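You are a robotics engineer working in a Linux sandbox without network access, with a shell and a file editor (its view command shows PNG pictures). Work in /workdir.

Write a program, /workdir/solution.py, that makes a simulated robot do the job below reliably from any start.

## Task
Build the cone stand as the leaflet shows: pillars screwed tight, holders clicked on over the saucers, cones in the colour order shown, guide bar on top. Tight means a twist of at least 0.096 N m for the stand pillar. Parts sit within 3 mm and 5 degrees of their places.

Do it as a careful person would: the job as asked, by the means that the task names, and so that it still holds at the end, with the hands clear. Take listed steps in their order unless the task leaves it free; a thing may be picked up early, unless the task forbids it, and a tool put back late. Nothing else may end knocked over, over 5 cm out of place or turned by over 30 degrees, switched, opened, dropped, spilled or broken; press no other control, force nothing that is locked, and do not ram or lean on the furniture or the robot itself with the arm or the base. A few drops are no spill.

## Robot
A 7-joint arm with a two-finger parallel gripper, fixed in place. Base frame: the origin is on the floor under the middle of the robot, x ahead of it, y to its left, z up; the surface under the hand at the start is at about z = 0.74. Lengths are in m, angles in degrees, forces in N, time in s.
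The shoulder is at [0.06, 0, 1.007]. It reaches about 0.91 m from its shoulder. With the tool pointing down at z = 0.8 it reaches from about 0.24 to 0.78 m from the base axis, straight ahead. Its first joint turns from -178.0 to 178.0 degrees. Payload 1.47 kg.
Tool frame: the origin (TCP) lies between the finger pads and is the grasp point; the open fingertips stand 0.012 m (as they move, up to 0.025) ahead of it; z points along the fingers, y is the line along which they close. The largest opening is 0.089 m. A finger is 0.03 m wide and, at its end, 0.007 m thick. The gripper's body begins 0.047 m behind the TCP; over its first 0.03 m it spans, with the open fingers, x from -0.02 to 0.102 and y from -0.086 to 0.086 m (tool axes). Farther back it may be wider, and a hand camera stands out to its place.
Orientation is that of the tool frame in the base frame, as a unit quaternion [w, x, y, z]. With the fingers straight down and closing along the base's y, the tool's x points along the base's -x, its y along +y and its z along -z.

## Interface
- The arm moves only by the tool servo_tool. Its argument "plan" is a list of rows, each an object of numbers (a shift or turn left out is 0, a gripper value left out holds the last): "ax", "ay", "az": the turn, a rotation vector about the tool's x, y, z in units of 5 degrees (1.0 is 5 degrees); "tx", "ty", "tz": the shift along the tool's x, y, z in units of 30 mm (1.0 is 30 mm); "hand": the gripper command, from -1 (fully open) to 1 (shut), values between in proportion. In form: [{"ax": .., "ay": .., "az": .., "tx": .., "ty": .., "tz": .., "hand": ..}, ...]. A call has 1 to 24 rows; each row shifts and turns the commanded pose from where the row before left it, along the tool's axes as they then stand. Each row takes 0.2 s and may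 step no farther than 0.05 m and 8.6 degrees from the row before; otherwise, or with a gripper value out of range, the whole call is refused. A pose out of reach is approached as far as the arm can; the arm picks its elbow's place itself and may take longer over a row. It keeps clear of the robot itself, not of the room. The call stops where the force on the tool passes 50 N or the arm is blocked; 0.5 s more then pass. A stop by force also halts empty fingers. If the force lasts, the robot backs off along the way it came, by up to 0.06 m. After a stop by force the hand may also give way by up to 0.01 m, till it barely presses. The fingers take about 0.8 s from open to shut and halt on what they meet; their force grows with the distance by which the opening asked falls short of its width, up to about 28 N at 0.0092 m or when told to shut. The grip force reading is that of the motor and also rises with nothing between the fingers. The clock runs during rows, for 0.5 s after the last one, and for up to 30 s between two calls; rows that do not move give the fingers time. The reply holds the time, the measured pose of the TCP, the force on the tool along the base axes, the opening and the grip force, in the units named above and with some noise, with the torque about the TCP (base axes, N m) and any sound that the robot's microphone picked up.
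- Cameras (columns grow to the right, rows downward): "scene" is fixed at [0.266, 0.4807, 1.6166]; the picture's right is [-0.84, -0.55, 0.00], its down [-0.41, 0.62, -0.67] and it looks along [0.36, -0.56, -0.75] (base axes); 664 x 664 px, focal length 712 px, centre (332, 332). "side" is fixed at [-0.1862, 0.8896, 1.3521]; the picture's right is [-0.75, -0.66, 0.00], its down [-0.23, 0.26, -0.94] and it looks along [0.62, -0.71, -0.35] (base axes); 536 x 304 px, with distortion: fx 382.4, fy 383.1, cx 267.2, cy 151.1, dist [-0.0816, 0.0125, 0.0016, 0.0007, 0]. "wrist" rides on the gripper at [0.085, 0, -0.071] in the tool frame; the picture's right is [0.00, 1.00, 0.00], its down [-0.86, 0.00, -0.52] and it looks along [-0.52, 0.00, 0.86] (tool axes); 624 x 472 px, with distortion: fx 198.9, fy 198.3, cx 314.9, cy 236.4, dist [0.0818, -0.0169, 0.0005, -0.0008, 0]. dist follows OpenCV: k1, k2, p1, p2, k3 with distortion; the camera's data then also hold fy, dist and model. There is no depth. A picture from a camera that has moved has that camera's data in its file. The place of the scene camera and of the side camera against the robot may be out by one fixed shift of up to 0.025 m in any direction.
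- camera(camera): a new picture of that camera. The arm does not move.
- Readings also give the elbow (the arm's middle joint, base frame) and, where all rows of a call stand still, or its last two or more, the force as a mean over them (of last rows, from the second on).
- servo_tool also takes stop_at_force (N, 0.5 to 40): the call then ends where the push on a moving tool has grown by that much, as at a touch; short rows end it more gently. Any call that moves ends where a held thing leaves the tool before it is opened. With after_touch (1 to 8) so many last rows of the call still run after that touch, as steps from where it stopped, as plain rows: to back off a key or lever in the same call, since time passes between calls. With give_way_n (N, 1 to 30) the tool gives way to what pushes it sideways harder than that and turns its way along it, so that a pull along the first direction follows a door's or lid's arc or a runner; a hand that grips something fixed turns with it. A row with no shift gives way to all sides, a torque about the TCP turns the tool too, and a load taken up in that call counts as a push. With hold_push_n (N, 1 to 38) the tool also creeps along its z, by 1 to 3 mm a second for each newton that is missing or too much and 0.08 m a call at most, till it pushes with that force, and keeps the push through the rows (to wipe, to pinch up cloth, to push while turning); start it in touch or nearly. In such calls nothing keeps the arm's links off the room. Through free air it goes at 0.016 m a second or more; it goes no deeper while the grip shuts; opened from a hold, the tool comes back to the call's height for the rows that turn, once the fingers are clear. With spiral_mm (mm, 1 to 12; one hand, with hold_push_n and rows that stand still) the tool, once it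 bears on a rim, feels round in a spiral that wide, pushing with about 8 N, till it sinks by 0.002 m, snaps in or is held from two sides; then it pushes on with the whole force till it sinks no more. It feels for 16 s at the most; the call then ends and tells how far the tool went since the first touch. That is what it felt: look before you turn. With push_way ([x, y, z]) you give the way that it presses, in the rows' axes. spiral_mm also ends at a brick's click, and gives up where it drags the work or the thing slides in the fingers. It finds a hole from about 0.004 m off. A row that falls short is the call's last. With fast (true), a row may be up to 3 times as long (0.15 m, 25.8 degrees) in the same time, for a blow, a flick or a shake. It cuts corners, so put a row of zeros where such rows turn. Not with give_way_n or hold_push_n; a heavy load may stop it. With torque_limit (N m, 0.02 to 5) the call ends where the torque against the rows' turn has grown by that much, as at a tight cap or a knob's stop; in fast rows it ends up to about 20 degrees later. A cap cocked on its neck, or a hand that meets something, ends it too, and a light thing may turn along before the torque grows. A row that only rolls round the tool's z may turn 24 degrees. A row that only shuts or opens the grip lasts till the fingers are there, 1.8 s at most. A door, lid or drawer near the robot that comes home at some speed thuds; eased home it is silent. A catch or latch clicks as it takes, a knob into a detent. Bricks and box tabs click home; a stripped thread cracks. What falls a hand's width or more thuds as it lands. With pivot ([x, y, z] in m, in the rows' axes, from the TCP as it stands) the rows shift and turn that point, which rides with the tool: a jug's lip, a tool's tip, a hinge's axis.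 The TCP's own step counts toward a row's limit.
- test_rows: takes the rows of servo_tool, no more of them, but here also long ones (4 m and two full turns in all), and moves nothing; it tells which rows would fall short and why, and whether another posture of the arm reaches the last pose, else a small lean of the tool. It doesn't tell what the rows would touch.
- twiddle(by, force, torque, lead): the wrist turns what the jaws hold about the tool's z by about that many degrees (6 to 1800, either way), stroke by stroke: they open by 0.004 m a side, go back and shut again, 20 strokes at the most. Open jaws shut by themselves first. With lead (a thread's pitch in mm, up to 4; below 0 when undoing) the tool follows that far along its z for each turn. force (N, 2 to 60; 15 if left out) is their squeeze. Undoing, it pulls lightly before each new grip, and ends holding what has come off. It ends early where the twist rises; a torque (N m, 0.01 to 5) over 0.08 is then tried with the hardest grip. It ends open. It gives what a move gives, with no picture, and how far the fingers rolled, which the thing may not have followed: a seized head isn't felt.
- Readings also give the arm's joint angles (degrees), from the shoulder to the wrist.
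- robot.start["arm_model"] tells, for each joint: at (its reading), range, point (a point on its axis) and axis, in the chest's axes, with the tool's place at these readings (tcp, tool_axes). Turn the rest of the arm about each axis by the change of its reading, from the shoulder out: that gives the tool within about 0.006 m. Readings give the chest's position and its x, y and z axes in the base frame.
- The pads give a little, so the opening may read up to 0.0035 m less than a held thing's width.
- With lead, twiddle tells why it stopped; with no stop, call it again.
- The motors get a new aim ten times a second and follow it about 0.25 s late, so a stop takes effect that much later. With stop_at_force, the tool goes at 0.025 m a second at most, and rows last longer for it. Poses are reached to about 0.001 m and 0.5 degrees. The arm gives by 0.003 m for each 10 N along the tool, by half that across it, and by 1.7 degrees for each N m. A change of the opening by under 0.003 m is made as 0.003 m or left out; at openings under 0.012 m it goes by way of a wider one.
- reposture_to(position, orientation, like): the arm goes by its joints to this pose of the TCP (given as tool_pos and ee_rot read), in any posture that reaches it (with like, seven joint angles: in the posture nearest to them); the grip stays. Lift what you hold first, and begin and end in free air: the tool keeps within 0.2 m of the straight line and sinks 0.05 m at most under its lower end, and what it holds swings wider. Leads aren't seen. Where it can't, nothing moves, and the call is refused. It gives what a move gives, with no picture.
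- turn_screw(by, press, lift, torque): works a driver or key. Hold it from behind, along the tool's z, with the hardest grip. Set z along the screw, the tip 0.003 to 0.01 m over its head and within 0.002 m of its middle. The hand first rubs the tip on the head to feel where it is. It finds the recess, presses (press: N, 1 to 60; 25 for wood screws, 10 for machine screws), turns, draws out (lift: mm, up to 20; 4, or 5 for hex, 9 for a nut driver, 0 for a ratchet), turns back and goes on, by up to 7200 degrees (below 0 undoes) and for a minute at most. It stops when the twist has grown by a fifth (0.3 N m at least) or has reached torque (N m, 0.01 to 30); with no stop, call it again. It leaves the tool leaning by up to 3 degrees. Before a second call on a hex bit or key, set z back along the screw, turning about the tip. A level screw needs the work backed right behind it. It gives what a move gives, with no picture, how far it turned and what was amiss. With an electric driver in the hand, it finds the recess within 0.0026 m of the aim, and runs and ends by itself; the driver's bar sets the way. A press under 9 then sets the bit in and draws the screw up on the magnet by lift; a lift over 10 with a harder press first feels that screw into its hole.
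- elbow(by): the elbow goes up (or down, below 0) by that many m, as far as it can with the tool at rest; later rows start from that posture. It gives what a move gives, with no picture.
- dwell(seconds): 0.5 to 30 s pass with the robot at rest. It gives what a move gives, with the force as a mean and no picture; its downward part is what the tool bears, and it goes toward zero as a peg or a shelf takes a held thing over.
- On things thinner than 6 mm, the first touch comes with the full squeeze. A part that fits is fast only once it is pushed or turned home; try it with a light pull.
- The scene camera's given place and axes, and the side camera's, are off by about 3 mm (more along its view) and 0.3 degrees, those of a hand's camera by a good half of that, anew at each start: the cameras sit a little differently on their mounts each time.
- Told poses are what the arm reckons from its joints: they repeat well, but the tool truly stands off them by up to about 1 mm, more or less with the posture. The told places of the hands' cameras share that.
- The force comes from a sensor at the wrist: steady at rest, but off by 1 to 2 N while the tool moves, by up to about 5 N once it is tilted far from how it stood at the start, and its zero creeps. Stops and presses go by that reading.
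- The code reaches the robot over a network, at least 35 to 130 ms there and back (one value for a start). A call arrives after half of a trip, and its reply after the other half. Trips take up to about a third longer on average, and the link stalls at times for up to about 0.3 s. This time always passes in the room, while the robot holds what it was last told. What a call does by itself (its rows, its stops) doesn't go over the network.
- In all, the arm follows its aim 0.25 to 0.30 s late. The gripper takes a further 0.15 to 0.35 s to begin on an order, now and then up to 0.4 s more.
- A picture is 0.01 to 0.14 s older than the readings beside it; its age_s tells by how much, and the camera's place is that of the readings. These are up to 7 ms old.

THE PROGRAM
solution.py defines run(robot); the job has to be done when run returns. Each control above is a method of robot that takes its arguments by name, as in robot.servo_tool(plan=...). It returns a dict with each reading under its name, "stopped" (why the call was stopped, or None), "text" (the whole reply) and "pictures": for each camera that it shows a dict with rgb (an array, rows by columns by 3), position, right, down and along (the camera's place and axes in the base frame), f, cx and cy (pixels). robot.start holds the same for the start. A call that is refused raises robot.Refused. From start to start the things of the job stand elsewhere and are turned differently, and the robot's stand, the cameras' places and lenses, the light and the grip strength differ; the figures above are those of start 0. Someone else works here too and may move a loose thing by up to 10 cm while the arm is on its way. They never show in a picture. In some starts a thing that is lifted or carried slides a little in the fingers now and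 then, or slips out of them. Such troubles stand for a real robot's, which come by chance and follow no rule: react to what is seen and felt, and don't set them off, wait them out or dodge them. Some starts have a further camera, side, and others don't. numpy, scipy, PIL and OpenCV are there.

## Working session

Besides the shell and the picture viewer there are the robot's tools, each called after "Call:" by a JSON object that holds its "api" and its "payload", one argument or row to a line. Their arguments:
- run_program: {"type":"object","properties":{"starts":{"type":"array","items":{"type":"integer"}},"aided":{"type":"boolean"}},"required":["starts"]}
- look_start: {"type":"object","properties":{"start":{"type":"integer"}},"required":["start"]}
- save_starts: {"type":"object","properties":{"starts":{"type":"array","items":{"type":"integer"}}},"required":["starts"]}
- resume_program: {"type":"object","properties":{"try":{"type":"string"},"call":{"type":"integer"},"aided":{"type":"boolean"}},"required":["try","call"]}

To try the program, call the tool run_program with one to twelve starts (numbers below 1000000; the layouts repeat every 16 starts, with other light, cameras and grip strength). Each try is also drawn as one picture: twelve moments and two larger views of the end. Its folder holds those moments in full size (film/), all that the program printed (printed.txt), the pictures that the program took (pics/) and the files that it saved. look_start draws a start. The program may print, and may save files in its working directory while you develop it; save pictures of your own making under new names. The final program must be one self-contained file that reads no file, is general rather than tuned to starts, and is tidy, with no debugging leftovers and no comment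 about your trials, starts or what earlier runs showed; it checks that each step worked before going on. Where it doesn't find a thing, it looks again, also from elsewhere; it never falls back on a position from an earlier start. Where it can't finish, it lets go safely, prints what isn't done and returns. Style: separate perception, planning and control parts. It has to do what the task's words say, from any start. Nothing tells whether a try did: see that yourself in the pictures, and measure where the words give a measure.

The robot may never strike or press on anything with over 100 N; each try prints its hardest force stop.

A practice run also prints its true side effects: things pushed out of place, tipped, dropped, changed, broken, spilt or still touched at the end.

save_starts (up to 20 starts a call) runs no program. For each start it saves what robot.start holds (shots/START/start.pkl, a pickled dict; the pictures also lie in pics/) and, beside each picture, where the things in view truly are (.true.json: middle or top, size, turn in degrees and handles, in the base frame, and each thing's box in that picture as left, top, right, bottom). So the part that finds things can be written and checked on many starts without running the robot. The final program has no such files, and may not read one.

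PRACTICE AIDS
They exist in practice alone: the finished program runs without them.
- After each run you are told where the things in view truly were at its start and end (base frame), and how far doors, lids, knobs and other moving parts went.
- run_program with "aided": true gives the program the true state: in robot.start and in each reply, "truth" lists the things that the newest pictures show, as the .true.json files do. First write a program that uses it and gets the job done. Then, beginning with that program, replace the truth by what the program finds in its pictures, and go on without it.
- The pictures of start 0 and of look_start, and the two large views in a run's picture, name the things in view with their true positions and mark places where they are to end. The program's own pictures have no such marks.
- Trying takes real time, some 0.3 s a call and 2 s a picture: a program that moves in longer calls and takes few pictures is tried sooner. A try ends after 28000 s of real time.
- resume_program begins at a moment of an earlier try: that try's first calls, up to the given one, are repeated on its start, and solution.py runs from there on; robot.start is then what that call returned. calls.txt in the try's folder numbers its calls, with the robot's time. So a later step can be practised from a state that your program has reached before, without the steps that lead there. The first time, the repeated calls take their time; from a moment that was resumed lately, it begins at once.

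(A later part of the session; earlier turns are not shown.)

```bash
cd /workdir && cat src/e_planning.py
```

```text
# ======================================================================================
# Planning
# ======================================================================================

LEAST_GAP = 0.0012
TRAVEL_GAP = 0.018
MOST_ROUTES = 40
BATCH = 150  # tool poses that are checked at a time
SHOVE_LENGTH = 0.05
SHOVE_ANGLES = [side + angle for side in (0, 180) for angle in (-10, 0, 10, 30, 60, 90, 120, 150)]
SHOVE_BITE = 0.0035  # how far under a part's top the fingertips are sent
SHOVE_DEPTH = 0.0015  # and then further; the arm's give makes that some 5 N
EASY_SPOT = np.array([0.5, 0.0, TABLE])  # the middle of what the hand reaches well
SEAT_HEIGHTS = {"pillar": BASE_TOP, "saucer": BASE_TOP, "holder": 0.020, "cone": 0.020,
                "bar": BASE_TOP + PILLAR_SHOULDER}
ENTRY_HEIGHTS = {"pillar": STUD_TOP, "saucer": SPINDLE_TOP, "holder": SPINDLE_TOP, "cone": 0.070,
                 "bar": BASE_TOP + PILLAR_LENGTH}


def family(kind):
    return kind.name.split()[-1]


@dataclass(eq=False)
class Grip:
    """A way to hold a part: its pose in the tool, and its width between the pads."""
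    in_tool: np.ndarray
    width: float
    cost: float
    mounts: bool = False  # fit for putting the part on the base
    stands: bool = False  # fit for standing the part on its foot


def across(height, lean, offset, depth, width):
    """A part's pose in the tool with its axis across the closing direction.

    The axis leans that much from the fingers; its point at that height lies at that
    offset from the middle of the pads and at that depth behind the fingertips.
    """
    return shift(offset, 0, fingertip_reach(width) - depth) @ turn("y", 180 + lean) @ shift(z=-height)


def by_corner(height, lean, bite, width):
    """Like across, for a lying part: the lower corner of the pads passes its axis by bite."""
    corner = -0.015 * np.sign(np.sin(np.radians(2 * lean)))
    return (shift(corner, 0, fingertip_reach(width)) @ turn("y", 180 + lean)
            @ shift(-bite * np.sign(lean), 0, -height))


def both_ways(*values):
    return sorted({sign * value for value in values for sign in (1, -1)})


def side_grips(height, width, depths):
    """Grips for a round part that lies on its side."""
    return [Grip(across(height, lean, offset, depth, width), width,
                 40 * (max(depths) - depth) + 25 * abs(offset) + abs(abs(lean) - 50) / 150
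                 + 0.1 * (lean > 0), stands=abs(lean) <= 62)
            for lean in both_ways(42, 52, 62, 80, 96, 112, 126, 140) for offset in both_ways(0, 0.007)
            for depth in depths]


def saucer_grips(upright, leans):
    """Grips by the rim, for a saucer that lies flat, either side up, or leans on something."""
    edgewise = [Grip(across(0.006, lean, 0, depth, 0.058), 0.058, 50 * (0.014 - depth))
                for lean in both_ways(*range(30, 151, 15)) for depth in (0.005, 0.009, 0.014)]
    if upright:
        return edgewise + [
            Grip(across(0.012, lean, offset, depth, 0.058), 0.058,
                 150 * (0.009 - depth) + 30 * abs(offset) + abs(lean) / 40, True, True)
            for lean in leans for offset in both_ways(0, 0.007) for depth in (0.006, 0.0075, 0.009)]
    return edgewise + [
        Grip(across(height, 180 + lean, 0.013 * np.sign(lean), 0.002, 0.058), 0.058,
             150 * (0.007 - height) + abs(abs(lean) - 50) / 100)
        for lean in both_ways(0, 20, 38, 42, 50, 56, 62) for height in (0.004, 0.0055, 0.007)]


@functools.lru_cache(maxsize=None)
def grips_for(name, attitude):
    leans, upright = both_ways(0, 7, 13, 20), attitude == "upright"
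    if name == "saucer":
        return saucer_grips(upright, leans)
    if name == "holder" and upright:
        return [Grip(across(0.05, lean, offset, 0.024, 0.029), 0.029,
                     30 * abs(offset) + abs(lean) / 30, abs(lean) <= 20, True)
                for lean in leans + both_ways(35) for offset in both_ways(0, 0.005)]
    if name == "holder":
        endwise = turn("x", 90) @ shift(z=-0.025)
        lengthwise = [Grip(shift(offset, 0, fingertip_reach(0.05) - depth) @ endwise, 0.05,
                           0.5 + 60 * (0.008 - depth) + 25 * abs(offset))
                      for offset in both_ways(0, 0.007) for depth in (-0.004, 0.002, 0.008)]
        return side_grips(0.027, 0.031, (0.004, 0.007, 0.011)) + lengthwise
    if name == "cone" and upright:
        return [Grip(across(0.066, lean, 0, 0.006, 0.045), 0.045, abs(lean) / 30, abs(lean) <= 30, True)
                for lean in leans + both_ways(30, 40, 50)]
    if name == "cone":
        return side_grips(0.06, 0.047, (0.005, 0.01, 0.016))
    if name == "pillar" and upright:
        return [Grip(across(0.145, lean, 0, 0.025, 0.017), 0.017, abs(lean) / 15, True, True)
                for lean in leans + both_ways(30)]
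    if name == "pillar":
        return [Grip(by_corner(height, lean, bite, 0.018), 0.018,
                     150 * (0.007 - bite) + 5 * abs(height - 0.105) + 1.0 * (height < 0.06),
                     abs(lean) < 55 and height > 0.06, abs(lean) < 65 and height > 0.06)
                for lean in both_ways(42, 50, 60, 75, 89, 105, 120, 130, 140)
                for height in (0.045, 0.065, 0.085, 0.105, 0.125) for bite in (0.004, 0.007)]
    return [Grip(across(0.008, lean, 0, depth, 0.02) @ shift(offset), 0.02,
                 80 * (0.011 - depth) + abs(lean) / 20 + 25 * abs(offset), abs(offset) < 0.07)
            for lean in leans + both_ways(30, 40) for depth in (0.006, 0.008, 0.011)
            for offset in both_ways(0, 0.02, 0.04, 0.06, 0.09, 0.12, 0.135)]


def spins_of(thing):
    """The turns about its own axis that leave a part as it is, for the fingers."""
    if thing.kind.name == "bar":
        return 0, 180
    return range(0, 360, 60 if thing.kind.name == "pillar" and thing.attitude == "upright" else 15)


def squared_up(thing):
    """The thing's pose; for a round one, spun so that its y axis is level."""
    if not thing.kind.round:
        return thing.pose
    lean, tilt = (thing.pose[:3, 2], thing.tilt) if thing.tilt > 1 else (thing.middle - SHOULDER, 0)
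    return pose(thing.pose[:3, 3]) @ turn("z", bearing(lean)) @ turn("y", tilt)


def spun_like(part, frame):
    """The part's pose, spun about its own axis to come nearest to the given frame."""
    if part.kind.round:
        swing = np.cross(frame[:3, 2], part.pose[:3, 2])
        return pose(part.pose[:3, 3], cv2.Rodrigues(swing)[0] @ frame[:3, :3])
    return min((part.pose @ turn("z", spin) for spin in spins_of(part)),
               key=lambda spun: np.linalg.norm(rotation_between(frame, spun)))


def on_table(kind, spot, heading, tilt):
    """The pose in which a part touches the table under its middle at that spot."""
    frame = pose(spot) @ turn("z", heading) @ turn("y", tilt) @ pose(-kind.middle)
    return shift(z=TABLE - apply(frame, kind.corners)[:, 2].min()) @ frame


def carried_spheres(kind, in_tool):
    """Spheres that cover a held part, in the tool frame; a pillar gets room to slide down."""
    sizes = np.ptp(kind.corners, axis=0)
    longest = np.argmax(sizes)
    shares = np.linspace(-0.55 if kind.name == "pillar" else -0.45, 0.45, 2 + int(sizes.max() / 0.018))
    steps = np.outer(shares, sizes * np.eye(3)[longest])
    radius = np.sort(sizes)[1] / 2 + 0.002
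    if kind.name == "saucer":
        steps, radius = lathe((0.008, 0), (0.022, 0), sides=12), 0.0105
    return np.c_[apply(in_tool, kind.middle + steps), np.full(len(steps), radius)]


def edge_points(thing):
    return apply(thing.pose, np.vstack([solid.edge_points for solid in thing.kind.solids]))


def separations(part, others):
    """Roughly how far a part is from each of the others; below zero where they overlap."""
    return np.array([min(other.gap(edge_points(part)).min(), part.gap(edge_points(other)).min())
                     for other in others])


def long_axis(part):
    return part.pose[:3, np.argmax(np.ptp(part.kind.corners, axis=0))]


def along_middle(part):
    """A part's middle and, if it is long, some points to either side of that."""
    shares = both_ways(0, 0.3, 0.6) if part.kind.radius > 0.08 else [0]
    return [part.middle + share * part.kind.radius * long_axis(part) for share in shares]


def top_points(part):
    """The highest points of a part, along its middle."""
    points, tops = edge_points(part), []
    for spot in along_middle(part):
        near = points[np.linalg.norm((points - spot)[:, :2], axis=1) < 0.034]
        highest = near[near[:, 2] > near[:, 2].max() - 0.002]
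        tops.append(np.r_[highest[:, :2].mean(axis=0), highest[:, 2].max()])
    return tops


Shove = collections.namedtuple("Shove", "cost part tool way")


@dataclass
class Move:
    """Take a part in a grip and bring it to its seat, or to a better resting pose."""
    part: Thing
    grip: Grip
    pick: np.ndarray
    opening: float
    seat: np.ndarray
    resting_goals: callable  # gives resting poses with their costs; None if the part goes to its seat
    goals: tuple  # what it gave
    cost: float
    origin: np.ndarray = None  # where the part lay when it was taken
    failures: int = 0


class Planner:
    def __init__(self, scene, chain):
        self.scene, self.chain = scene, chain
        self.setbacks = []  # tool poses at which something went wrong
        self.stuck_at = []  # places at which a part could not be gripped

    @contextlib.contextmanager
    def attempt(self, tool):
        """Notes a tool pose as a setback, unless what is done within ends without trouble."""
        self.setbacks.append(tool)
        yield
        self.setbacks.pop()

    # ----- clearances -----

    def gaps(self, tools, spheres, skip=()):
        """For each tool pose, the least gap to the ground and to the other things."""
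        if len(tools) > BATCH:
            return np.hstack([self.gaps(tools[first:first + BATCH], spheres, skip)
                              for first in range(0, len(tools), BATCH)])
        arm, _, spare, _ = arm_posture(tools)
        centres = np.einsum("nij,sj->nsi", tools[:, :3, :3], spheres[:, :3]) + tools[:, None, :3, 3]
        centres = np.concatenate([centres, arm[..., :3]], axis=1)
        radii = np.r_[spheres[:, 3], arm[0, :, 3]]
        ground = np.where(spare > LEAST_SPARE, (centres[..., 2] - radii).min(axis=1) - TABLE, -1.0)
        things = np.full(len(tools), 0.05)
        for thing in self.scene.things:
            live = np.flatnonzero(np.minimum(ground, things) > 0)
            if thing in skip or thing is self.scene.held or not len(live):
                continue
            local = apply(inverse(thing.pose), centres[live])
            low, high = thing.kind.corners.min(axis=0), thing.kind.corners.max(axis=0)
            near = np.maximum(low - local, local - high).max(axis=-1) - radii < 0.03
            gap = np.full(near.shape, np.inf)
            gap[near] = np.min([solid.gap(local[near]) for solid in thing.kind.solids], axis=0)
            least = ground if thing.kind.colour == "wood" else things
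            least[live] = np.minimum(least[live], (gap - radii).min(axis=1))
        return ground, things

    def cloth_depth(self, tools, spheres):
        centres = np.einsum("nij,sj->nsi", tools[:, :3, :3], spheres[:, :3]) + tools[:, None, :3, 3]
        cells = (centres[..., 1::-1] - (GRID_Y[0], GRID_X[0])) / CELL
        heights = sample(np.float32(self.scene.cloth_height), cells)
        depths = np.where(heights > 0, TABLE + heights - centres[..., 2] + spheres[:, 3], 0)
        return depths.max(axis=1).clip(0)

    def costs(self, tools, width, opening, part):
        """How awkward each tool pose is, with the fingers anywhere from width to opening."""
        tools = np.reshape(tools, (-1, 4, 4))
        lean = np.degrees(np.arccos(np.clip(-tools[:, 2, 2], -1, 1)))
        costs = np.full(len(tools), np.inf)
        raised = arm_posture(shift(z=0.04) @ tools)
        usable = np.flatnonzero((lean < 66) & (raised.spare > PLANNED_SPARE)
                                & (np.abs(raised.last_joint) < LAST_JOINT_RANGE))
        if len(usable):
            tools = tools[usable]
            spheres = np.vstack([hand_spheres(opening), finger_spheres(round(width, 3))])
            ground, things = self.gaps(tools, spheres, [part])
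            cost = (0.4 * np.exp(-ground.clip(0) / 0.002) + 3 * np.exp(-things.clip(0) / 0.004)
                    + 25 * self.cloth_depth(tools, spheres) + (lean[usable] / 70) ** 2
                    + raised.strain[usable])
            for setback in self.setbacks:
                unlike = np.square((tools - setback)[:, :3] / (0.4, 0.4, 0.2, 0.03)).sum(axis=(1, 2))
                cost += 1.5 * np.exp(-unlike)
            costs[usable] = np.where(np.minimum(ground, things) > LEAST_GAP, cost, np.inf)
        return costs

    # ----- picking and placing -----

    def picks(self, part, grips):
        """For each grip, the best (cost, tool pose, opening) at which to take the part."""
        frames = np.array([squared_up(part) @ turn("z", spin) for spin in spins_of(part)])
        best = {}
        for width in {grip.width for grip in grips}:
            group = [grip for grip in grips if grip.width == width]
            tools = np.array([frames @ inverse(grip.in_tool) for grip in group])
            sideways = np.abs(tools[..., 2, 1])
            for play, extra in ((0.02, 0.0), (0.011, 0.4)):
                costs = self.costs(tools, width, width + play, part).reshape(sideways.shape)
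                for grip, row, poses in zip(group, costs + extra + 1.5 * sideways, tools):
                    if row.min() < best.get(grip, (np.inf,))[0]:
                        best[grip] = (row.min(), poses[row.argmin()], width + play)
        return best

    def best_goal(self, part, grip, in_tool, goals, extras, near=None):
        """The least awkward (cost, end pose) for a part in a grip; near is a tool pose to keep to."""
        tools = np.array(goals) @ inverse(in_tool)
        costs = self.costs(tools, grip.width, grip.width + 0.012, part) + extras
        if near is not None:
            costs += np.linalg.norm((tools - near)[:, :3] * (0.5, 0.5, 0.5, 3), axis=(1, 2))
        return costs.min(), goals[costs.argmin()]

    def goal_of(self, move, near=None):
        """Where the held part is to end, as it now sits in the fingers; None if there is no room."""
        goals, extras = move.goals or self.seat_goals(move.part, move.seat)
        for drop in (0.0, 0.003, 0.007) if goals else ():  # it may be let go a little early
            cost, goal = self.best_goal(move.part, move.grip, self.scene.in_tool, shift(z=drop) @ goals,
                                        extras, near)
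            if np.isfinite(cost):
                return shift(z=-drop) @ goal
        return None

    def seat_goals(self, part, seat):
        """Poses on the seat; a saucer may also be let go at a slant, and falls flat by itself."""
        seated = self.scene.one("base").pose @ seat
< truncated lines 308-318 >
...  room = sample(np.float32(ndimage.distance_transform_edt(np.pad(bare, 1)) * CELL), cells + 1)
        columns = spots[:, None] * (1, 1, 0) + np.outer(TABLE + np.array([0.004, 0.015, 0.05]), UP)
        return np.min([room] + [thing.gap(columns).min(axis=1) for thing in self.scene.things
                                if thing is not part], axis=0)

    def free_spots(self, part, count=3):
        """Places on the bare table with room all round, not far from the part."""
        places = list(itertools.product(np.arange(0.3, 0.62, 0.04), range(-70, 71, 7)))
        spots = np.array([around_shoulder(*place, TABLE)[:3, 3] for place in places])
        room = self.room_round(spots, part)
        costs = (8 * np.maximum(0.11 - room, 0) + 0.8 * np.linalg.norm(spots - part.middle, axis=1)
                 + 2 * np.abs(np.array(places)[:, 0] - 0.42))
        chosen = []
        for k in np.argsort(costs):
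            apart = all(np.linalg.norm(spots[k] - other) > 0.1 for _, other in chosen)
            if len(chosen) < count and apart and room[k] > min(part.kind.radius, 0.06) + 0.012:
                chosen.append((costs[k], spots[k]))
        return chosen

    def with_room(self, part, entries):
        """Of entries of (pose, cost), those in which the whole part is over bare table, as two lists."""
        edges = part.kind.solids[0].edge_points
        spots = np.array([apply(goal, edges[::1 + len(edges) // 100]) for goal, _ in entries])
        room = self.room_round(spots.reshape(-1, 3), part).reshape(len(entries), -1) if entries else []
        entries = [entry for entry, gaps in zip(entries, room) if gaps.min() > 0.008]
        return [goal for goal, _ in entries], np.array([cost for _, cost in entries])

    def standing_goals(self, part):
        entries = [(pose(spot) @ turn("z", spin), cost)
                   for cost, spot in self.free_spots(part) for spin in range(0, 360, 30)]
        return self.with_room(part, entries)

    def tipped_goals(self, part):
        """Poses on its edge from which a flat part falls onto its foot when it is let go."""
        entries = [(on_table(part.kind, spot, heading, tilt) @ turn("z", spin), cost + tilt / 40)
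                   for cost, spot in self.free_spots(part, 2) for heading in range(0, 360, 30)
                   for tilt in (20, 40, 55, 68, 72, 76) for spin in (0, 180)]
        return self.with_room(part, entries)

    def flat_goals(self, part):
        """Poses on the free table, with the same side up as now."""
        tilt = min(part.kind.level_tilts, key=lambda tilt: abs(tilt - part.tilt))
        entries = [(on_table(part.kind, spot, heading, tilt) @ turn("z", spin), cost)
                   for cost, spot in self.free_spots(part) for heading in range(0, 360, 30)
                   for spin in (0, 180)]
        return self.with_room(part, entries)

    def lying_goals(self, part):
        """Poses on the side from which the part can be stood up next."""
        grips = [grip for grip in grips_for(family(part.kind), "lying") if grip.stands]
        entries = []
        for (cost, spot), heading in itertools.product(self.free_spots(part, 2), range(0, 360, 45)):
            frame = on_table(part.kind, spot, heading, part.kind.level_tilts[1])
            tools = [frame @ turn("z", spin) @ inverse(grip.in_tool)
                     for grip in grips[::5] for spin in (0, 180)]
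            cost += self.costs(tools, grips[0].width, grips[0].width + 0.02, part).min()
            entries += [(frame @ turn("z", spin), cost) for spin in range(0, 360, 45)]
        return self.with_room(part, entries)

    def ways_on(self, part):
        """What may be done with a part next, as (toll, which grips suit, its resting goals)."""
        def any_grip(_):
            return True

        mount = (0.0, lambda grip: grip.mounts, None)
        stand = (1.5, lambda grip: grip.stands, self.standing_goals)
        if part.kind.name == "bar":
            return [mount, (3.0, any_grip, self.flat_goals)]
        if part.kind.name == "saucer":
            return [mount, stand, (2.0, any_grip, self.tipped_goals), (7.0, any_grip, self.flat_goals)]
        return [mount, stand] + [(3.7, any_grip, self.lying_goals)] * (part.attitude != "upright")

    def goals_after_failure(self, move):
        """Where a held part is to go now. After two failures it is put down, to be taken anew."""
        part = move.part
        if move.failures % 3 != 2:
            return move.resting_goals and move.resting_goals(part)
        if part.kind.name == "pillar" and move.grip.stands:
            return self.standing_goals(part)
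        return [move.origin @ turn("z", spin) for spin in (0, 180)], 0.0

    def plan(self, part, seat):
        """The next move that brings a part towards its seat, or None."""
        picks = self.picks(part, grips_for(family(part.kind), part.attitude))
        ranked = sorted(picks, key=lambda grip: picks[grip][0] + grip.cost)
        best = None
        for toll, suits, resting_goals in self.ways_on(part):
            goals = None
            for grip in filter(suits, ranked):
                cost = toll + grip.cost + picks[grip][0]
                if best and cost >= best.cost:
                    break
                goals = goals or (resting_goals(part) if resting_goals else self.seat_goals(part, seat))
                if not goals[0]:
                    break
                cost += self.best_goal(part, grip, grip.in_tool, *goals)[0]
                if cost < (best.cost if best else np.inf):
                    best = Move(part, grip, *picks[grip][1:], seat, resting_goals,
                                resting_goals and goals, cost)
        return best

    def screwing_pose(self, pillar):
        """The tool straight over a pillar, with the last joint in the middle of its range."""
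        top = pose(pillar.pose[:3, 3]) @ turn("z", bearing(pillar.middle - SHOULDER) + 180)
        return top @ inverse(across(0.145, 0, 0, 0.025, 0.017))

    def touch(self, point, part, way=np.zeros(3), beside=False):
        """The best (cost, tool pose) for the shut fingertips at a point on or beside a part.

        From there they have to be free to go on along the way.
        """
        slants = [(lean, offset) for lean in both_ways(0, 6, 12, 18, 24, 36)
                  for offset in ((-0.007, 0, 0.007) if lean == 0 else (0.015 * np.sign(lean),))]
        tips = np.array([inverse(across(0, lean, offset, 0, 0)) for lean, offset in slants])
        spins = np.array([pose(point) @ turn("z", spin) for spin in range(0, 360, 15)])
        tools = (spins[:, None] @ tips).reshape(-1, 4, 4)
        costs = self.costs(tools, 0, 0, None if beside else part)
        for share in (0.35, 0.7, 1.0) if way.any() else ():
            live = np.isfinite(costs)
            further = self.costs(pose(share * way) @ tools[live], 0, 0, part)
            costs[live] = np.maximum(costs[live], further)
        costs += np.tile([abs(lean) / 30 + 30 * abs(offset) for lean, offset in slants], len(spins))
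        return costs.min(), tools[costs.argmin()]

    def press_pose(self, seated, holder):
        """A tool pose with the shut fingertips bearing on the middle of a seated holder's top."""
        cost, tool = self.touch(apply(seated, (0, 0, 0.05)), holder)
        return tool if np.isfinite(cost) else None

    def free_way(self, part, heading):
        """The shift by which a part can slide towards a heading before it meets something."""
        others = [thing for thing in self.scene.things if thing is not part]
        way, now = np.zeros(3), separations(part, others).clip(None, 0.001)
        for length in np.arange(0.005, SHOVE_LENGTH + 0.001, 0.005):
            further = apply(turn("z", heading), (length, 0, 0))
            moved = Thing(part.kind, pose(further) @ part.pose)
            if now.min() < -0.004 or (separations(moved, others) < now - 0.0015).any():
                break
            way = further
        return way

    def outlook(self, part, way):
        """How hard a part would be to grip, once it has slid along a way."""
        start, others = part.pose, [thing for thing in self.scene.things if thing is not part]
        part.pose = pose(way) @ start
        part.pose = laid_flat(part, level_under(part.middle, others))
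        picks = self.picks(part, grips_for(family(part.kind), part.attitude))
        spots = np.array(along_middle(part))
        walls = [solid.gap(apply(inverse(other.pose), spots))
                 for other in others for solid in other.kind.solids
                 if apply(other.pose, solid.corners)[:, 2].max() > spots[0, 2]]
        cost = 5 * np.linalg.norm(part.middle - EASY_SPOT) - 150 * min(np.min(walls, axis=0).max(), 0.05)
        for place in self.stuck_at:
            cost += 2 * np.exp(-np.sum(np.square((part.middle - place) / 0.03)))
        part.pose = start
        return cost + min([pick[0] for pick in picks.values()] + [8.0])

    def plan_shove(self, part):
        """The push from behind, or else the drag by its top, that leaves a part best placed; or None."""
        self.stuck_at.append(part.middle)
        ways = [share * self.free_way(part, bearing(long_axis(part)) + angle)
                for angle in SHOVE_ANGLES for share in (1.0, 0.5)]
        ways = [(self.outlook(part, way) + abs(way @ long_axis(part)) / np.linalg.norm(way) / 2, way)
                for way in ways if np.linalg.norm(way) > 0.007]
        best, tips = Shove(np.inf, part, None, None), finger_spheres(0.0)
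        for outlook, way in sorted(ways, key=lambda entry: entry[0]):
            for top, run_up in itertools.product(top_points(part), (0.016, 0.03, 0.045, 0.0)):
                toll, lead = outlook + (10 * run_up or 1.5), run_up * unit(way)
                if toll < best.cost:
                    point = top - lead - UP * (SHOVE_BITE + SHOVE_DEPTH) * bool(run_up)
                    cost, tool = self.touch(point, part, lead + way, bool(run_up))
                    if toll + cost < best.cost:
                        slack = (part.gap(apply(tool, tips[:, :3])) - tips[:, 3]).min().clip(0, run_up)
                        tool = shift(z=top[2] - SHOVE_BITE - point[2]) @ tool
                        best = Shove(toll + cost, part, tool, way + slack * unit(way))
        return best if np.isfinite(best.cost) else None

    # ----- travel -----

    def clearance(self, tools, spheres):
        return np.minimum(*self.gaps(tools, spheres)) - self.cloth_depth(tools, spheres)

    def detours(self, start, goal):
        """Ways up, across and down, as (cost, stops), the cheapest first."""
        options = []
        for height in np.arange(min(start[2, 3], goal[2, 3]), 1.2, 0.02):
            ends = [lifted(end, height) for end in (start, goal)]
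            for inward, straighten in itertools.product((1.0, 0.62, 0.52, 0.42, 0.32), (False, True)):
                vias = [drawn_in(end, max(height, end[2, 3]), inward, straighten) for end in ends]
                stops = [start, ends[0], *vias, ends[1], goal]
                cost = sum(map(distance, stops, stops[1:])) + 0.4 * straighten + 0.5 * height
                if self.scene.held:  # it is carried low, and not along the table's edge
                    cost += 4 * height + 3 * max(0.36 - min(via[0, 3] for via in vias), 0)
                options.append((cost, stops))
        return sorted(options, key=lambda option: option[0])

    def route(self, start, goal, opening, angles):
        """Legs of tool poses on the cheapest clear way from start to goal, or None."""
        spheres, ends = hand_spheres(opening), np.array([start, goal])
        if self.scene.held:
            spheres = np.vstack([spheres, carried_spheres(self.scene.held.kind, self.scene.in_tool)])
        end_gaps = self.clearance(ends, spheres).clip(-0.012) - 0.001
        onward = [shift(z=-depth) @ goal for depth in (0.035, 0.07, 0.11) if goal[2, 3] - depth > 0.77]
        best, least, weighed = None, np.inf, 0
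        for cost, stops in self.detours(start, goal):
            if cost >= least or weighed == MOST_ROUTES:
                break
            legs = [sweep(a, b) for a, b in zip(stops, stops[1:])]
            poses = np.array([stops[1]] + legs[1] + legs[2] + legs[3])
            if (np.abs(np.diff(arm_posture(poses).last_joint)) < 40).all():
                ranges = np.linalg.norm(poses[:, None, :3, 3] - ends[:, :3, 3], axis=2)
                needed = (end_gaps + 0.15 * ranges).min(axis=1).clip(None, TRAVEL_GAP / 3)
                gaps = np.where(ranges[:, 0] < 0.002, TRAVEL_GAP, self.clearance(poses, spheres))
                cost += 0.1 * np.square(1 - gaps.clip(None, TRAVEL_GAP) / TRAVEL_GAP).sum()
                if (gaps > needed).all() and cost < least:
                    cost, weighed = cost + self.chain.risk(angles, sum(legs, []) + onward), weighed + 1
                    if cost < least:
                        best, least = [leg for leg in legs if leg], cost
        return best


def lifted(tool, height):
    """The pose raised straight up towards a height, as far as the arm reaches."""
    rise = max(height - tool[2, 3], 0)
    poses = np.tile(tool, (2 + int(rise / 0.005), 1, 1))
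    poses[:, 2, 3] += np.linspace(0, rise, len(poses))
    spare = arm_posture(poses).spare
    return poses[np.cumprod(spare[1:] > min(spare[0], PLANNED_SPARE)).sum()]


def drawn_in(tool, height, radius, straighten):
    """The pose at that height, drawn in to at most that far from the shoulder's axis."""
    own_radius, azimuth, _, twist, *swing = polar(tool)
    return from_polar(min(own_radius, radius), azimuth, height, twist,
                      *np.multiply(swing, not straighten))


def polar(tool):
    """Radius and azimuth about the shoulder, height, and twist and swing against that azimuth."""
    outward = tool[:2, 3] - SHOULDER[:2]
    local = turn("z", -bearing(outward))[:3, :3] @ tool[:3, :3]
    swing = unit(np.cross(-UP, local[:, 2])) * np.radians(angle_between(-UP, local[:, 2]))
    twist = bearing(cv2.Rodrigues(-swing)[0] @ local[:, 0])
    return np.array([np.linalg.norm(outward), bearing(outward), tool[2, 3], twist, *swing])


def from_polar(radius, azimuth, height, twist, *swing):
    lean = pose(rotation=cv2.Rodrigues(np.array(swing))[0])
    return around_shoulder(radius, azimuth, height) @ lean @ pointing(twist)


def sweep(start, goal):
    """Poses from start (left out) to goal, on a way that keeps the arm's posture."""
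    first, last = polar(start), polar(goal)
    change = np.abs(last - first)
    way = np.linalg.norm([change[0], np.radians(change[1]) * max(first[0], last[0]), change[2]])
    angle = abs(last[1] - first[1] + last[3] - first[3]) + np.degrees(np.linalg.norm(change[4:]))
    angle += change[1] * max(np.linalg.norm(first[4:]), np.linalg.norm(last[4:]))
    count = int(np.ceil(max(way / 0.028, angle / 7.0) - 1e-3))
    return [from_polar(*step) for step in np.linspace(first, last, count + 1)[1:]]
```

```bash
cd /workdir && cat src/f_control.py && cat dev.py && cat lg.sh && cat e3.py | head -30 && cat e34.py | head -20
```

```text
# ======================================================================================
# Control
# ======================================================================================

ROW_KEYS = ("tx", "ty", "tz", "ax", "ay", "az")
ROW_UNITS = np.r_[[0.030] * 3, np.radians([5.0] * 3)]
MOST_ROWS = 24
MOST_TWIST = 30.0
MOST_PULL = 5.0  # newtons; a harder pull would lift the base
PRESS_FORCES = (15.0, 22.0, 28.0, 33.0, 38.0, 38.0)
LAST_PUSH = 0.004  # of the arm's give, for some 12 N more
OUT_OF_REACH = "out of reach"


class Trouble(Exception):
    """A step did not go as planned."""


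class Moved(Trouble):
    """A thing is no longer where it was seen."""


class Caught(Trouble):
    """The held part cannot be lifted."""


def stepwise(start, poses, stride):
    """The poses, with more put in between so that no row is longer than stride or turns too far."""
    steps = []
    for goal in poses:
        angle = np.degrees(np.linalg.norm(rotation_between(start, goal)))
        count = int(np.ceil(max(distance(start, goal) / stride, angle / 8.0, 1e-6)))
        steps += [blend(start, goal, (k + 1) / count) for k in range(count)]
        start = goal
    return steps


def row_between(a, b):
    step = np.r_[apply(inverse(a), b[:3, 3]), rotation_between(a, b)] / ROW_UNITS
    return dict(zip(ROW_KEYS, map(float, step)))


class Arm:
    """Moves the tool and the fingers, and takes the wrist camera's pictures."""

    def __init__(self, robot):
        self.robot = robot
        self.note(robot.start)
        self.camera = Camera(robot.start["pictures"]["wrist"], self.tool)

    def note(self, reply):
        w, x, y, z = reply["ee_rot"]
        self.tool = pose(reply["tool_pos"], Rotation.from_quat((x, y, z, w)).as_matrix())
        self.opening, self.joints = reply["width"], reply["joint angles"]
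        self.text = reply.get("text", "")
        self.stopped = reply.get("stopped") or (OUT_OF_REACH if OUT_OF_REACH in self.text else None)
        return self.stopped

    def servo(self, rows, **options):
        return self.note(self.robot.servo_tool(plan=rows, **options))

    def view(self):
        picture = self.robot.camera(camera="wrist")["pictures"]["wrist"]
        return View(self.camera, picture, self.tool[:3, 3], self.opening)

    def is_flipped(self):
        """Whether the wrist is bent the other way round than usual."""
        return abs(self.joints[4]) > 100 or self.joints[5] < 0

    def is_twisted(self):
        """Also, whether the upper arm has drifted round its own axis, as it does when upright."""
        return self.is_flipped() or abs(self.joints[2]) > MOST_TWIST

    def reposture(self, tool):
        """Goes to a pose in free air with the elbow up; False if the arm finds no way there."""
        x, y, z, w = map(float, Rotation.from_matrix(tool[:3, :3]).as_quat())
        like = [float(bearing(tool[:3, 3] - SHOULDER)), -10, 0, 110, 0, 50, 0]
        try:
            self.note(self.robot.reposture_to(position=tool[:3, 3].tolist(), orientation=[w, x, y, z],
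                                              like=like))
        except self.robot.Refused:
            return False
        return True

    def follow(self, poses, stride=0.04, **options):
        """Moves through the poses; returns why it was stopped, or None."""
        steps = stepwise(self.tool, poses, stride)
        for first in range(0, len(steps), MOST_ROWS - 2):
            chunk = stepwise(self.tool, steps[first:first + MOST_ROWS - 2], 0.045)[:MOST_ROWS]
            if self.servo(list(map(row_between, [self.tool] + chunk, chunk)), **options):
                break
        return self.stopped

    def move(self, poses, stride=0.04):
        if self.follow(poses, stride):
            raise Trouble("a move was stopped: " + self.stopped)

    def traverse(self, poses):
        """Like move; if a joint comes to its limit, the arm comes back the way it went."""
        start, stop = self.tool, self.follow(poses)
        if stop == OUT_OF_REACH:
            reached = np.argmin([np.abs(tool - self.tool).sum() for tool in poses])
            self.follow(poses[:reached][::-1] + [start])
        if stop:
            raise Trouble("a move was stopped: " + stop)

    def align(self, goal):
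        """Moves to a pose nearby and corrects what is left over."""
        for _ in range(3):
            miss = np.linalg.norm(((self.tool - goal)[:3, 3] * (1, 1, 0.3)))
            if miss < 0.0006 and np.abs(rotation_between(self.tool, goal)).max() < np.radians(0.35):
                break
            self.move([goal], 0.015)

    def lower(self, goal, force=4.0):
        """Goes gently to a pose, but no farther than a touch; returns the height still left."""
        self.follow([goal], 0.003, stop_at_force=force)
        return self.tool[2, 3] - goal[2, 3]

    def peck(self, goal):
        """Comes down towards a pose afresh from a little higher; returns the height still left."""
        self.lift(0.007)
        self.align(shift(z=self.tool[2, 3] - goal[2, 3]) @ goal)
        return self.lower(goal)

    def rise(self, height):
        """Goes straight up by that much, or as far as the arm reaches."""
        self.move([lifted(self.tool, self.tool[2, 3] + height)], 0.012)

    def lift(self, height):
        """Like rise, with a part in the hand; comes back down if something holds the part back."""
        start = self.tool
        stop = self.follow([lifted(start, start[2, 3] + height)], 0.004, stop_at_force=MOST_PULL)
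        if stop and "force" in stop:
            self.lower(start)
            raise Caught("the part is held back")
        if stop not in (None, OUT_OF_REACH):
            raise Trouble("a move was stopped: " + stop)

    def climb(self, height):
        """Goes straight up to a height, even where a joint at its limit turns the tool on the way."""
        for _ in range(8):
            rise = height - self.tool[2, 3]
            if rise < 0.005 or self.follow([shift(z=rise) @ self.tool], 0.025) != OUT_OF_REACH:
                break

    def shove(self, way):
        """Bears lightly on what the fingertips may touch, and goes along a way."""
        pressed = shift(z=-SHOVE_DEPTH) @ self.tool
        self.follow([pressed, pose(way) @ pressed], 0.004, stop_at_force=15.0)

    def open_to(self, opening):
        self.servo([{"hand": float(np.clip(1 - 2 * opening / OPEN, -1, 1))}])

    def shut(self):
        self.open_to(0.0)

    def push(self, force, rows):
        """Pushes straight down with a steady force, giving way to the sides."""
        down = [float(value) for value in -self.tool[2, :3]]
        self.servo([{}] * rows, hold_push_n=force, push_way=down, give_way_n=1.0)

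    def press(self):
        """Pushes down ever harder till something snaps in, then eases off; True if it snapped."""
        for force in PRESS_FORCES:
            self.push(force, 12)
            if "snap" in self.text:
                break
        else:
            self.follow([shift(z=-LAST_PUSH) @ self.tool], 0.0005)
        snapped = "snap" in self.text
        self.push(1.0, 8)
        return snapped

    def is_set_to_roll(self):
        """Whether the tool points straight down, with room in the last joint to either side."""
        return angle_between(self.tool[:3, 2], -UP) < 1.5 and abs(self.joints[6]) < 60

    def screw(self, angle, torque):
        """Turns the thing between the jaws, up to a torque; returns how far, and if it is tight."""
        self.note(self.robot.twiddle(by=angle, force=15, torque=torque,
                                     lead=THREAD_PITCH * float(np.sign(angle))))
        rolled = re.search(r"fingers rolled: (-?[\d.]+)", self.text)
        return abs(float(rolled[1])) if rolled else 0.0, "rose to the torque" in self.text
# ---------------- development logging (not part of the final program) ----------------
import pickle as _pk, time as _time, traceback as _tb, os as _os
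_JL = open('joints.txt', 'w', buffering=1); _LOG = open('log.txt', 'w', buffering=1); _ST = dict(n=0, truth=[], calls=0, clock=0, t0=_time.time())
_TR = []
def L(*a): print('%4d %6.1f' % (_ST['calls'], _ST['clock']), *a, file=_LOG)
def wrap(angle): return (angle + 180.0) % 360.0 - 180.0
_NM = {'leaflet': 'leaflet', 'pillar board': 'pillar parts', 'cone board': 'cone parts', 'base': 'stand base', 'pillar': 'stand pillar', 'bar': 'bar', 'saucer': 'saucer', 'holder': 'holder'}
def _err(t):
    c = [x for x in _ST['truth'] if _NM.get(t.kind.name, 'overlocker') in x['name']]
    if not c: return '%s m%.2f at %s tilt %.0f' % (t.kind.name, t.match, t.middle.round(3), t.tilt)
    b = min(c, key=lambda x: np.linalg.norm(x['centre'] - t.middle))
    y = ' yaw %.1f' % (wrap(2 * (bearing(t.pose[:, 0]) - b['yaw'])) / 2) if t.kind.name in ('base', 'bar') else ''
    return '%s m%.2f err %s tilt %.0f/%s%s' % (t.kind.name, t.match, ((t.middle - b['centre']) * 1000).round(1), t.tilt, b['tilt'], y)
class _Robot:
    def __init__(s, r): s.r = r; s.start = r.start; s.Refused = r.Refused
    def __getattr__(s, name):
        def call(**k):
            if _ST['calls'] > 1600 or _time.time() - _ST['t0'] > 5000: raise RuntimeError('watchdog')
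            o = _drop(s, name, k) or getattr(s.r, name)(**k); _JL.write('%d %s %s %s\n' % (_ST['calls'] + 1, name, o.get('tool_pos'), o.get('joint angles'))); _ST['calls'] += 1; _ST['clock'] = o.get('clock', _ST['clock'])
            if name == 'camera':
                _ST['truth'] = o.get('truth', []); _TR.append(_ST['truth']); _ST['pic'] = o['pictures']['wrist']
            else:
                extra = [l for l in o['text'].split('\n') if not l.startswith(('clock', 'tool_pos', 'ee_rot', 'force', 'mean', 'wrist', 'width', 'grasp', 'joint', 'elbow', 'chest', 'truth', 'stops so far'))]
                if extra or name != 'servo_tool' or set(k) - {'plan'} or 'hand' in k['plan'][0]:
                    L('    ', name, {a: b for a, b in k.items() if a not in ('plan', 'push_way', 'position', 'orientation', 'like')}, o.get('tool_pos'), 'F', o.get('force'), 'w', o.get('width'), 'J2 %.0f J3 %.0f J7 %.0f' % (o['joint angles'][1], o['joint angles'][2], o['joint angles'][6]), re.sub(r'stops so far: \d+, the hardest at \d+ N', '', ' | '.join(extra)).replace('the force on the tool changed by as much as was asked; the commanded pose now lies on the row\'s line, as far along as the tool got','TOUCH')[:330])
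            return o
        return call
_DROPPED = collections.Counter(); _RNG = []
def _drop(s, name, k):
    B = _ST.get('B')
    if not _RNG: _RNG.append(np.random.default_rng(int(s.start['pictures']['wrist']['rgb'].sum()) + SEED))
    if not (B and B.scene.held and _ST.get('fuse') and name == 'servo_tool' and 'tx' in k['plan'][0]): return None
    n = _ST['fuse'] - 1; _ST['fuse'] = max(_ST['fuse'] - len(k['plan']), 0)
    if _ST['fuse']: return None
    fam = family(B.scene.held.kind); _DROPPED[fam] += 1; rows = [dict(r) for r in k['plan'][:n + 3]]
    rows[n]['hand'] = float(np.clip(1 - 2 * (B.arm.opening + 0.012) / OPEN, -1, 1))
    s.r.servo_tool(**dict(k, plan=rows)); o = s.r.servo_tool(plan=[{'hand': 1.0}]); _ST['calls'] += 1
    L('DROPPED', B.scene.held.kind.name, o['tool_pos'])
    return dict(o, stopped='test drop')
def _arm_fuse(s, r, part, tool):
    p, most = DROP.get(family(part.kind), (0, 0)); _ST['fuse'] = 0
    if _DROPPED[family(part.kind)] < most and _RNG[0].random() < p: _ST['fuse'] = int(_RNG[0].integers(2, 46))
def _wrap(cls, name, before=None, after=None):
    f = getattr(cls, name)
    def g(s, *a, **k):
        if before: before(s, *a)
        r = f(s, *a, **k)
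        if after: after(s, r, *a)
        return r
    setattr(cls, name, g)
def _state(sc): return dict(things=[(t.kind.name, t.pose, t.slack, t.seat, t is sc.held) for t in sc.things], in_tool=sc.in_tool)
def _looked(s, v):
    B = _ST['B']; _ST['n'] += 1
    _pk.dump(dict(pic=_ST['pic'], tcp=s.tool[:3, 3], tool=s.tool, opening=s.opening, truth=_ST['truth'], error=s.camera.error, mount=s.camera.mount, table=s.camera.table_colour, **_state(B.scene)), open('v%03d.pkl' % _ST['n'], 'wb'))
    _pk.dump(dict(error=s.camera.error, mount=s.camera.mount, table=s.camera.table_colour, colours=B.colours, bare=B.scene.bare_table, cloth=np.float32(B.scene.cloth_height), **_state(B.scene)), open('s%04d.pkl' % _ST['calls'], 'wb')) if False else None
_wrap(Arm, 'view', after=_looked); _wrap(Scene, 'grasp', after=_arm_fuse)
_wrap(Scene, 'track_base', after=lambda s, r, v: L('  v%d track' % _ST['n'], r, _err(s.one('base'))))
_wrap(Scene, 'refine', after=lambda s, r, t, v: L('  v%d refine' % _ST['n'], r, _err(t)))
_wrap(Scene, 'confirm_seated', after=lambda s, r, t, *a: L('  v%d seated' % _ST['n'], r, _err(t)))
def _pre(s, v): _ST['pre'] = _err(Thing(s.held.kind, v.tool @ s.in_tool))
_wrap(Scene, 'track_held', before=_pre, after=lambda s, r, v: L('  v%d held' % _ST['n'], 's%.2f' % s.held.support, _err(s.held), '<-', _ST['pre'].split('err')[-1]))
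def _stock(s, r, v, *a):
    L('STOCK v%d-%d missing' % (_ST['n'] - len(v) + 1, _ST['n']), s.missing(), 'base %.2f' % s.one('base').match if s.one('base') else '')
    T = {(x['name'], *np.round(np.array(x['centre']) / .01)): x for tr in _TR[-len(v):] for x in tr}; keep = _ST['truth']; _ST['truth'] = list(T.values())
    for t in s.things:
        if t.kind.loose and t.seat is None and t is not s.held and (a and any(h.kind is t.kind for h in a[0]) or t.match < 0.2): L('     ', _err(t), t.middle.round(3))
    for x in T.values():
        if any(n in x['name'] for n in ('saucer', 'cone holder', 'overlocker cone', 'stand pillar', 'guide bar')) and not s.held and min(np.linalg.norm(t.middle - x['centre']) for t in s.things if t.kind.loose) > .006: L('      MISSED', x['name'], x['centre'], x['tilt'])
    _ST['truth'] = keep
_wrap(Scene, 'take_stock', after=_stock)
def _side(s, r, t, v):
    if t.kind.name == 'saucer': L('  ends', r, np.round(wall_contrast(t, v[-1]) or -1, 2))
    if t.kind.name == 'pillar' and t.attitude == 'lying': L('  ends', r, [round(pin_support(x, v, [o for o in s.things if o is not t]), 2) for x in (t, turned_over(t))])
_wrap(Scene, 'tell_ends', after=_side)
def _mv(s, m, *a): L('PICK', m.part.kind.name, m.part.middle.round(3), 'rest' if m.goals else 'mount', 'cost %.1f lean %.0f w %.3f' % (m.cost, angle_between(m.pick[:3, 2], -UP), m.grip.width))
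_wrap(Builder, 'pick', before=_mv); _wrap(Arm, 'shove', before=lambda s, w: L('DRAG', s.tool[:3, 3].round(3), w.round(3)))
_wrap(Arm, 'lower', after=lambda s, r, g, *a: L('   lowered, left %.1f mm, xy off %s' % (r * 1000, ((s.tool - g)[:2, 3] * 1000).round(1))))
def _ckpt(s, *a):
    sc = s.scene; c = s.arm.camera
    _pk.dump(dict(error=c.error, mount=c.mount, table=c.table_colour, colours=s.colours, bare=sc.bare_table, cloth=np.float32(sc.cloth_height), **_state(sc)), open('c%04d.pkl' % _ST['calls'], 'wb')); L('CHECKPOINT')
_wrap(Builder, 'advance', before=_ckpt)
_TS = []
def _ti(s, *a):
    Exception.__init__(s, *a); L('TROUBLE', *a); _TS.append(a[0])
    if not ('test drop' in a[0] or DROP and 'slipped' in a[0]): print('%d T' % _ST['calls'], a[0].replace('a move was stopped: ', '')[:50])
    if len(_TS) > 6 and len(set(_TS[-7:])) < 3 and not any('drop' in x or 'slipped' in x for x in _TS[-7:]): raise RuntimeError('stuck')
Trouble.__init__ = _ti
def _restore(B, f):
    d = _pk.load(open(f, 'rb')); c = B.arm.camera; c.error, c.mount, c.table_colour = d['error'], d['mount'], d['table']
    B.colours = d['colours']; B.scene.bare_table, B.scene.cloth_height = d['bare'], d['cloth']
    B.scene.things = [Thing(KINDS[k], P, slack=sl, seat=se) for k, P, sl, se, h in d['things']]
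    B.explore = lambda: None
_run = run
if DROP: MOST_TROUBLES = 30
def run(robot):
    global RESUME
    robot = _Robot(robot)
    if RESUME:
        def _far(f):
            ls = [l for l in open(_os.path.dirname(f) + '/joints.txt') if '[' in l and int(l.split()[0]) <= int(f[-8:-4])]
            return np.abs(np.array(eval(ls[-1][ls[-1].rindex('['):])) - robot.start['joint angles']).max()
        RESUME = min(['/workdir/' + f.replace('/workdir/', '') for f in RESUME.split(',')], key=_far)
        _ST['calls'] = int(RESUME[-8:-4])
        if 'wrist' not in robot.start.get('pictures', {}): robot.start = dict(robot.start, pictures=robot.r.camera(camera='wrist')['pictures']); _ST['calls'] += 1
    def made(s, *a):
        _ST['B'] = s
        if RESUME: _restore(s, RESUME)
    _wrap(Builder, '__init__', after=made)
    try: _run(robot)
    except Exception: _tb.print_exc(file=_LOG); print(_tb.format_exc().strip().split('\n')[-1][:150])
    L('END real %.0f s cpu %.0f' % (_time.time() - _ST['t0'], _time.process_time())); print('end', _ST['calls'], dict(_DROPPED))
#!/bin/bash
# compact log view
cut -c1-${W:-230} $1/log.txt | grep -v "servo_tool {} " | grep -v CHECKPOINT | sed -E "s/ +/ /g; s/servo_tool \{'stop_at_force': ([0-9.]+)\}/guard\1/; s/stopped in row [0-9]+: //; s/'//g; s/ True / /"
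from dv import *
NM={'leaflet':'leaflet','pillar board':'pillar parts','cone board':'cone parts','base':'stand base','pillar':'stand pillar','bar':'bar','saucer':'saucer','holder':'holder'}
def err(t,T):
    c=[x for x in T if NM.get(t.kind.name,'overlocker') in x['name']]
    if not c: return np.zeros(3)*np.nan,None
    b=min(c,key=lambda x:np.linalg.norm(x['centre']-t.middle)); return (t.middle-b['centre'])*1000,b
if __name__=='__main__':
  for s in map(int,sys.argv[1:]):
    vs=dviews(s,range(6)); T=dtruth(s); sl=Slices(vs); known=[]; t0=time.time()
    for k in KINDS.values():
        t1=time.time(); f=find(k,k.count,sl,known); known+=f
        print(s,k.name,len(f),'%.1fs'%(time.time()-t1),' | '.join('%s sc%.2f m%.2f tilt%.0f/%s'%(err(t,T)[0].round(1),t.score,t.match,t.tilt,(err(t,T)[1] or {}).get('tilt')) for t in f))
    save('a',grid([draw(v,known) for v in vs],3))
from dv import *
CH=Chain(load(0),toolpose(load(0)))
def scene(s):
    th,b,c=pickle.load(open(f'v/s{s}.pkl','rb')); sc=Scene(); sc.things=[Thing(KINDS[k],P,slack=sl) for k,P,sl in th]; sc.bare_table,sc.cloth_height=b,c; return sc
def builder(sc):
    B=Builder.__new__(Builder); B.scene=sc; B.planner=Planner(sc,CH); B.colours=list(CONE_COLOURS); return B
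def go(pl,st,tool,goal,op,down,log):
    if abs(st[0][2])>30 and not pl.scene.held:
        f=free_pose(tool); st[0]=CH.track([bearing(f[:3,3]-SHOULDER),-10,0,110,0,50,0],[f]*8)[-1]; tool=f
    legs=pl.route(tool,goal,op,st[0])
    if legs is None: return None
    tr=CH.track(st[0],sum(legs,[])+stepwise(goal,down,.02)); st[0]=tr[-1]
    if tr[:,5].min()<8 or np.abs(tr[:,6]).max()>170: log.append('[J6 %.0f J7 %.0f]'%(tr[:,5].min(),np.abs(tr[:,6]).max()))
    return legs
def simulate(B,tool,log,most=40):
    st=[CH.track([-35,-10,0,110,0,50,0],[tool]*8)[-1]]
    sc,pl=B.scene,B.planner; hs=[]
    for _ in range(most):
        if not B.open_steps(): return True
        seats=B.open_steps()[0]; first={n:s for n,s in seats[::-1]}
```

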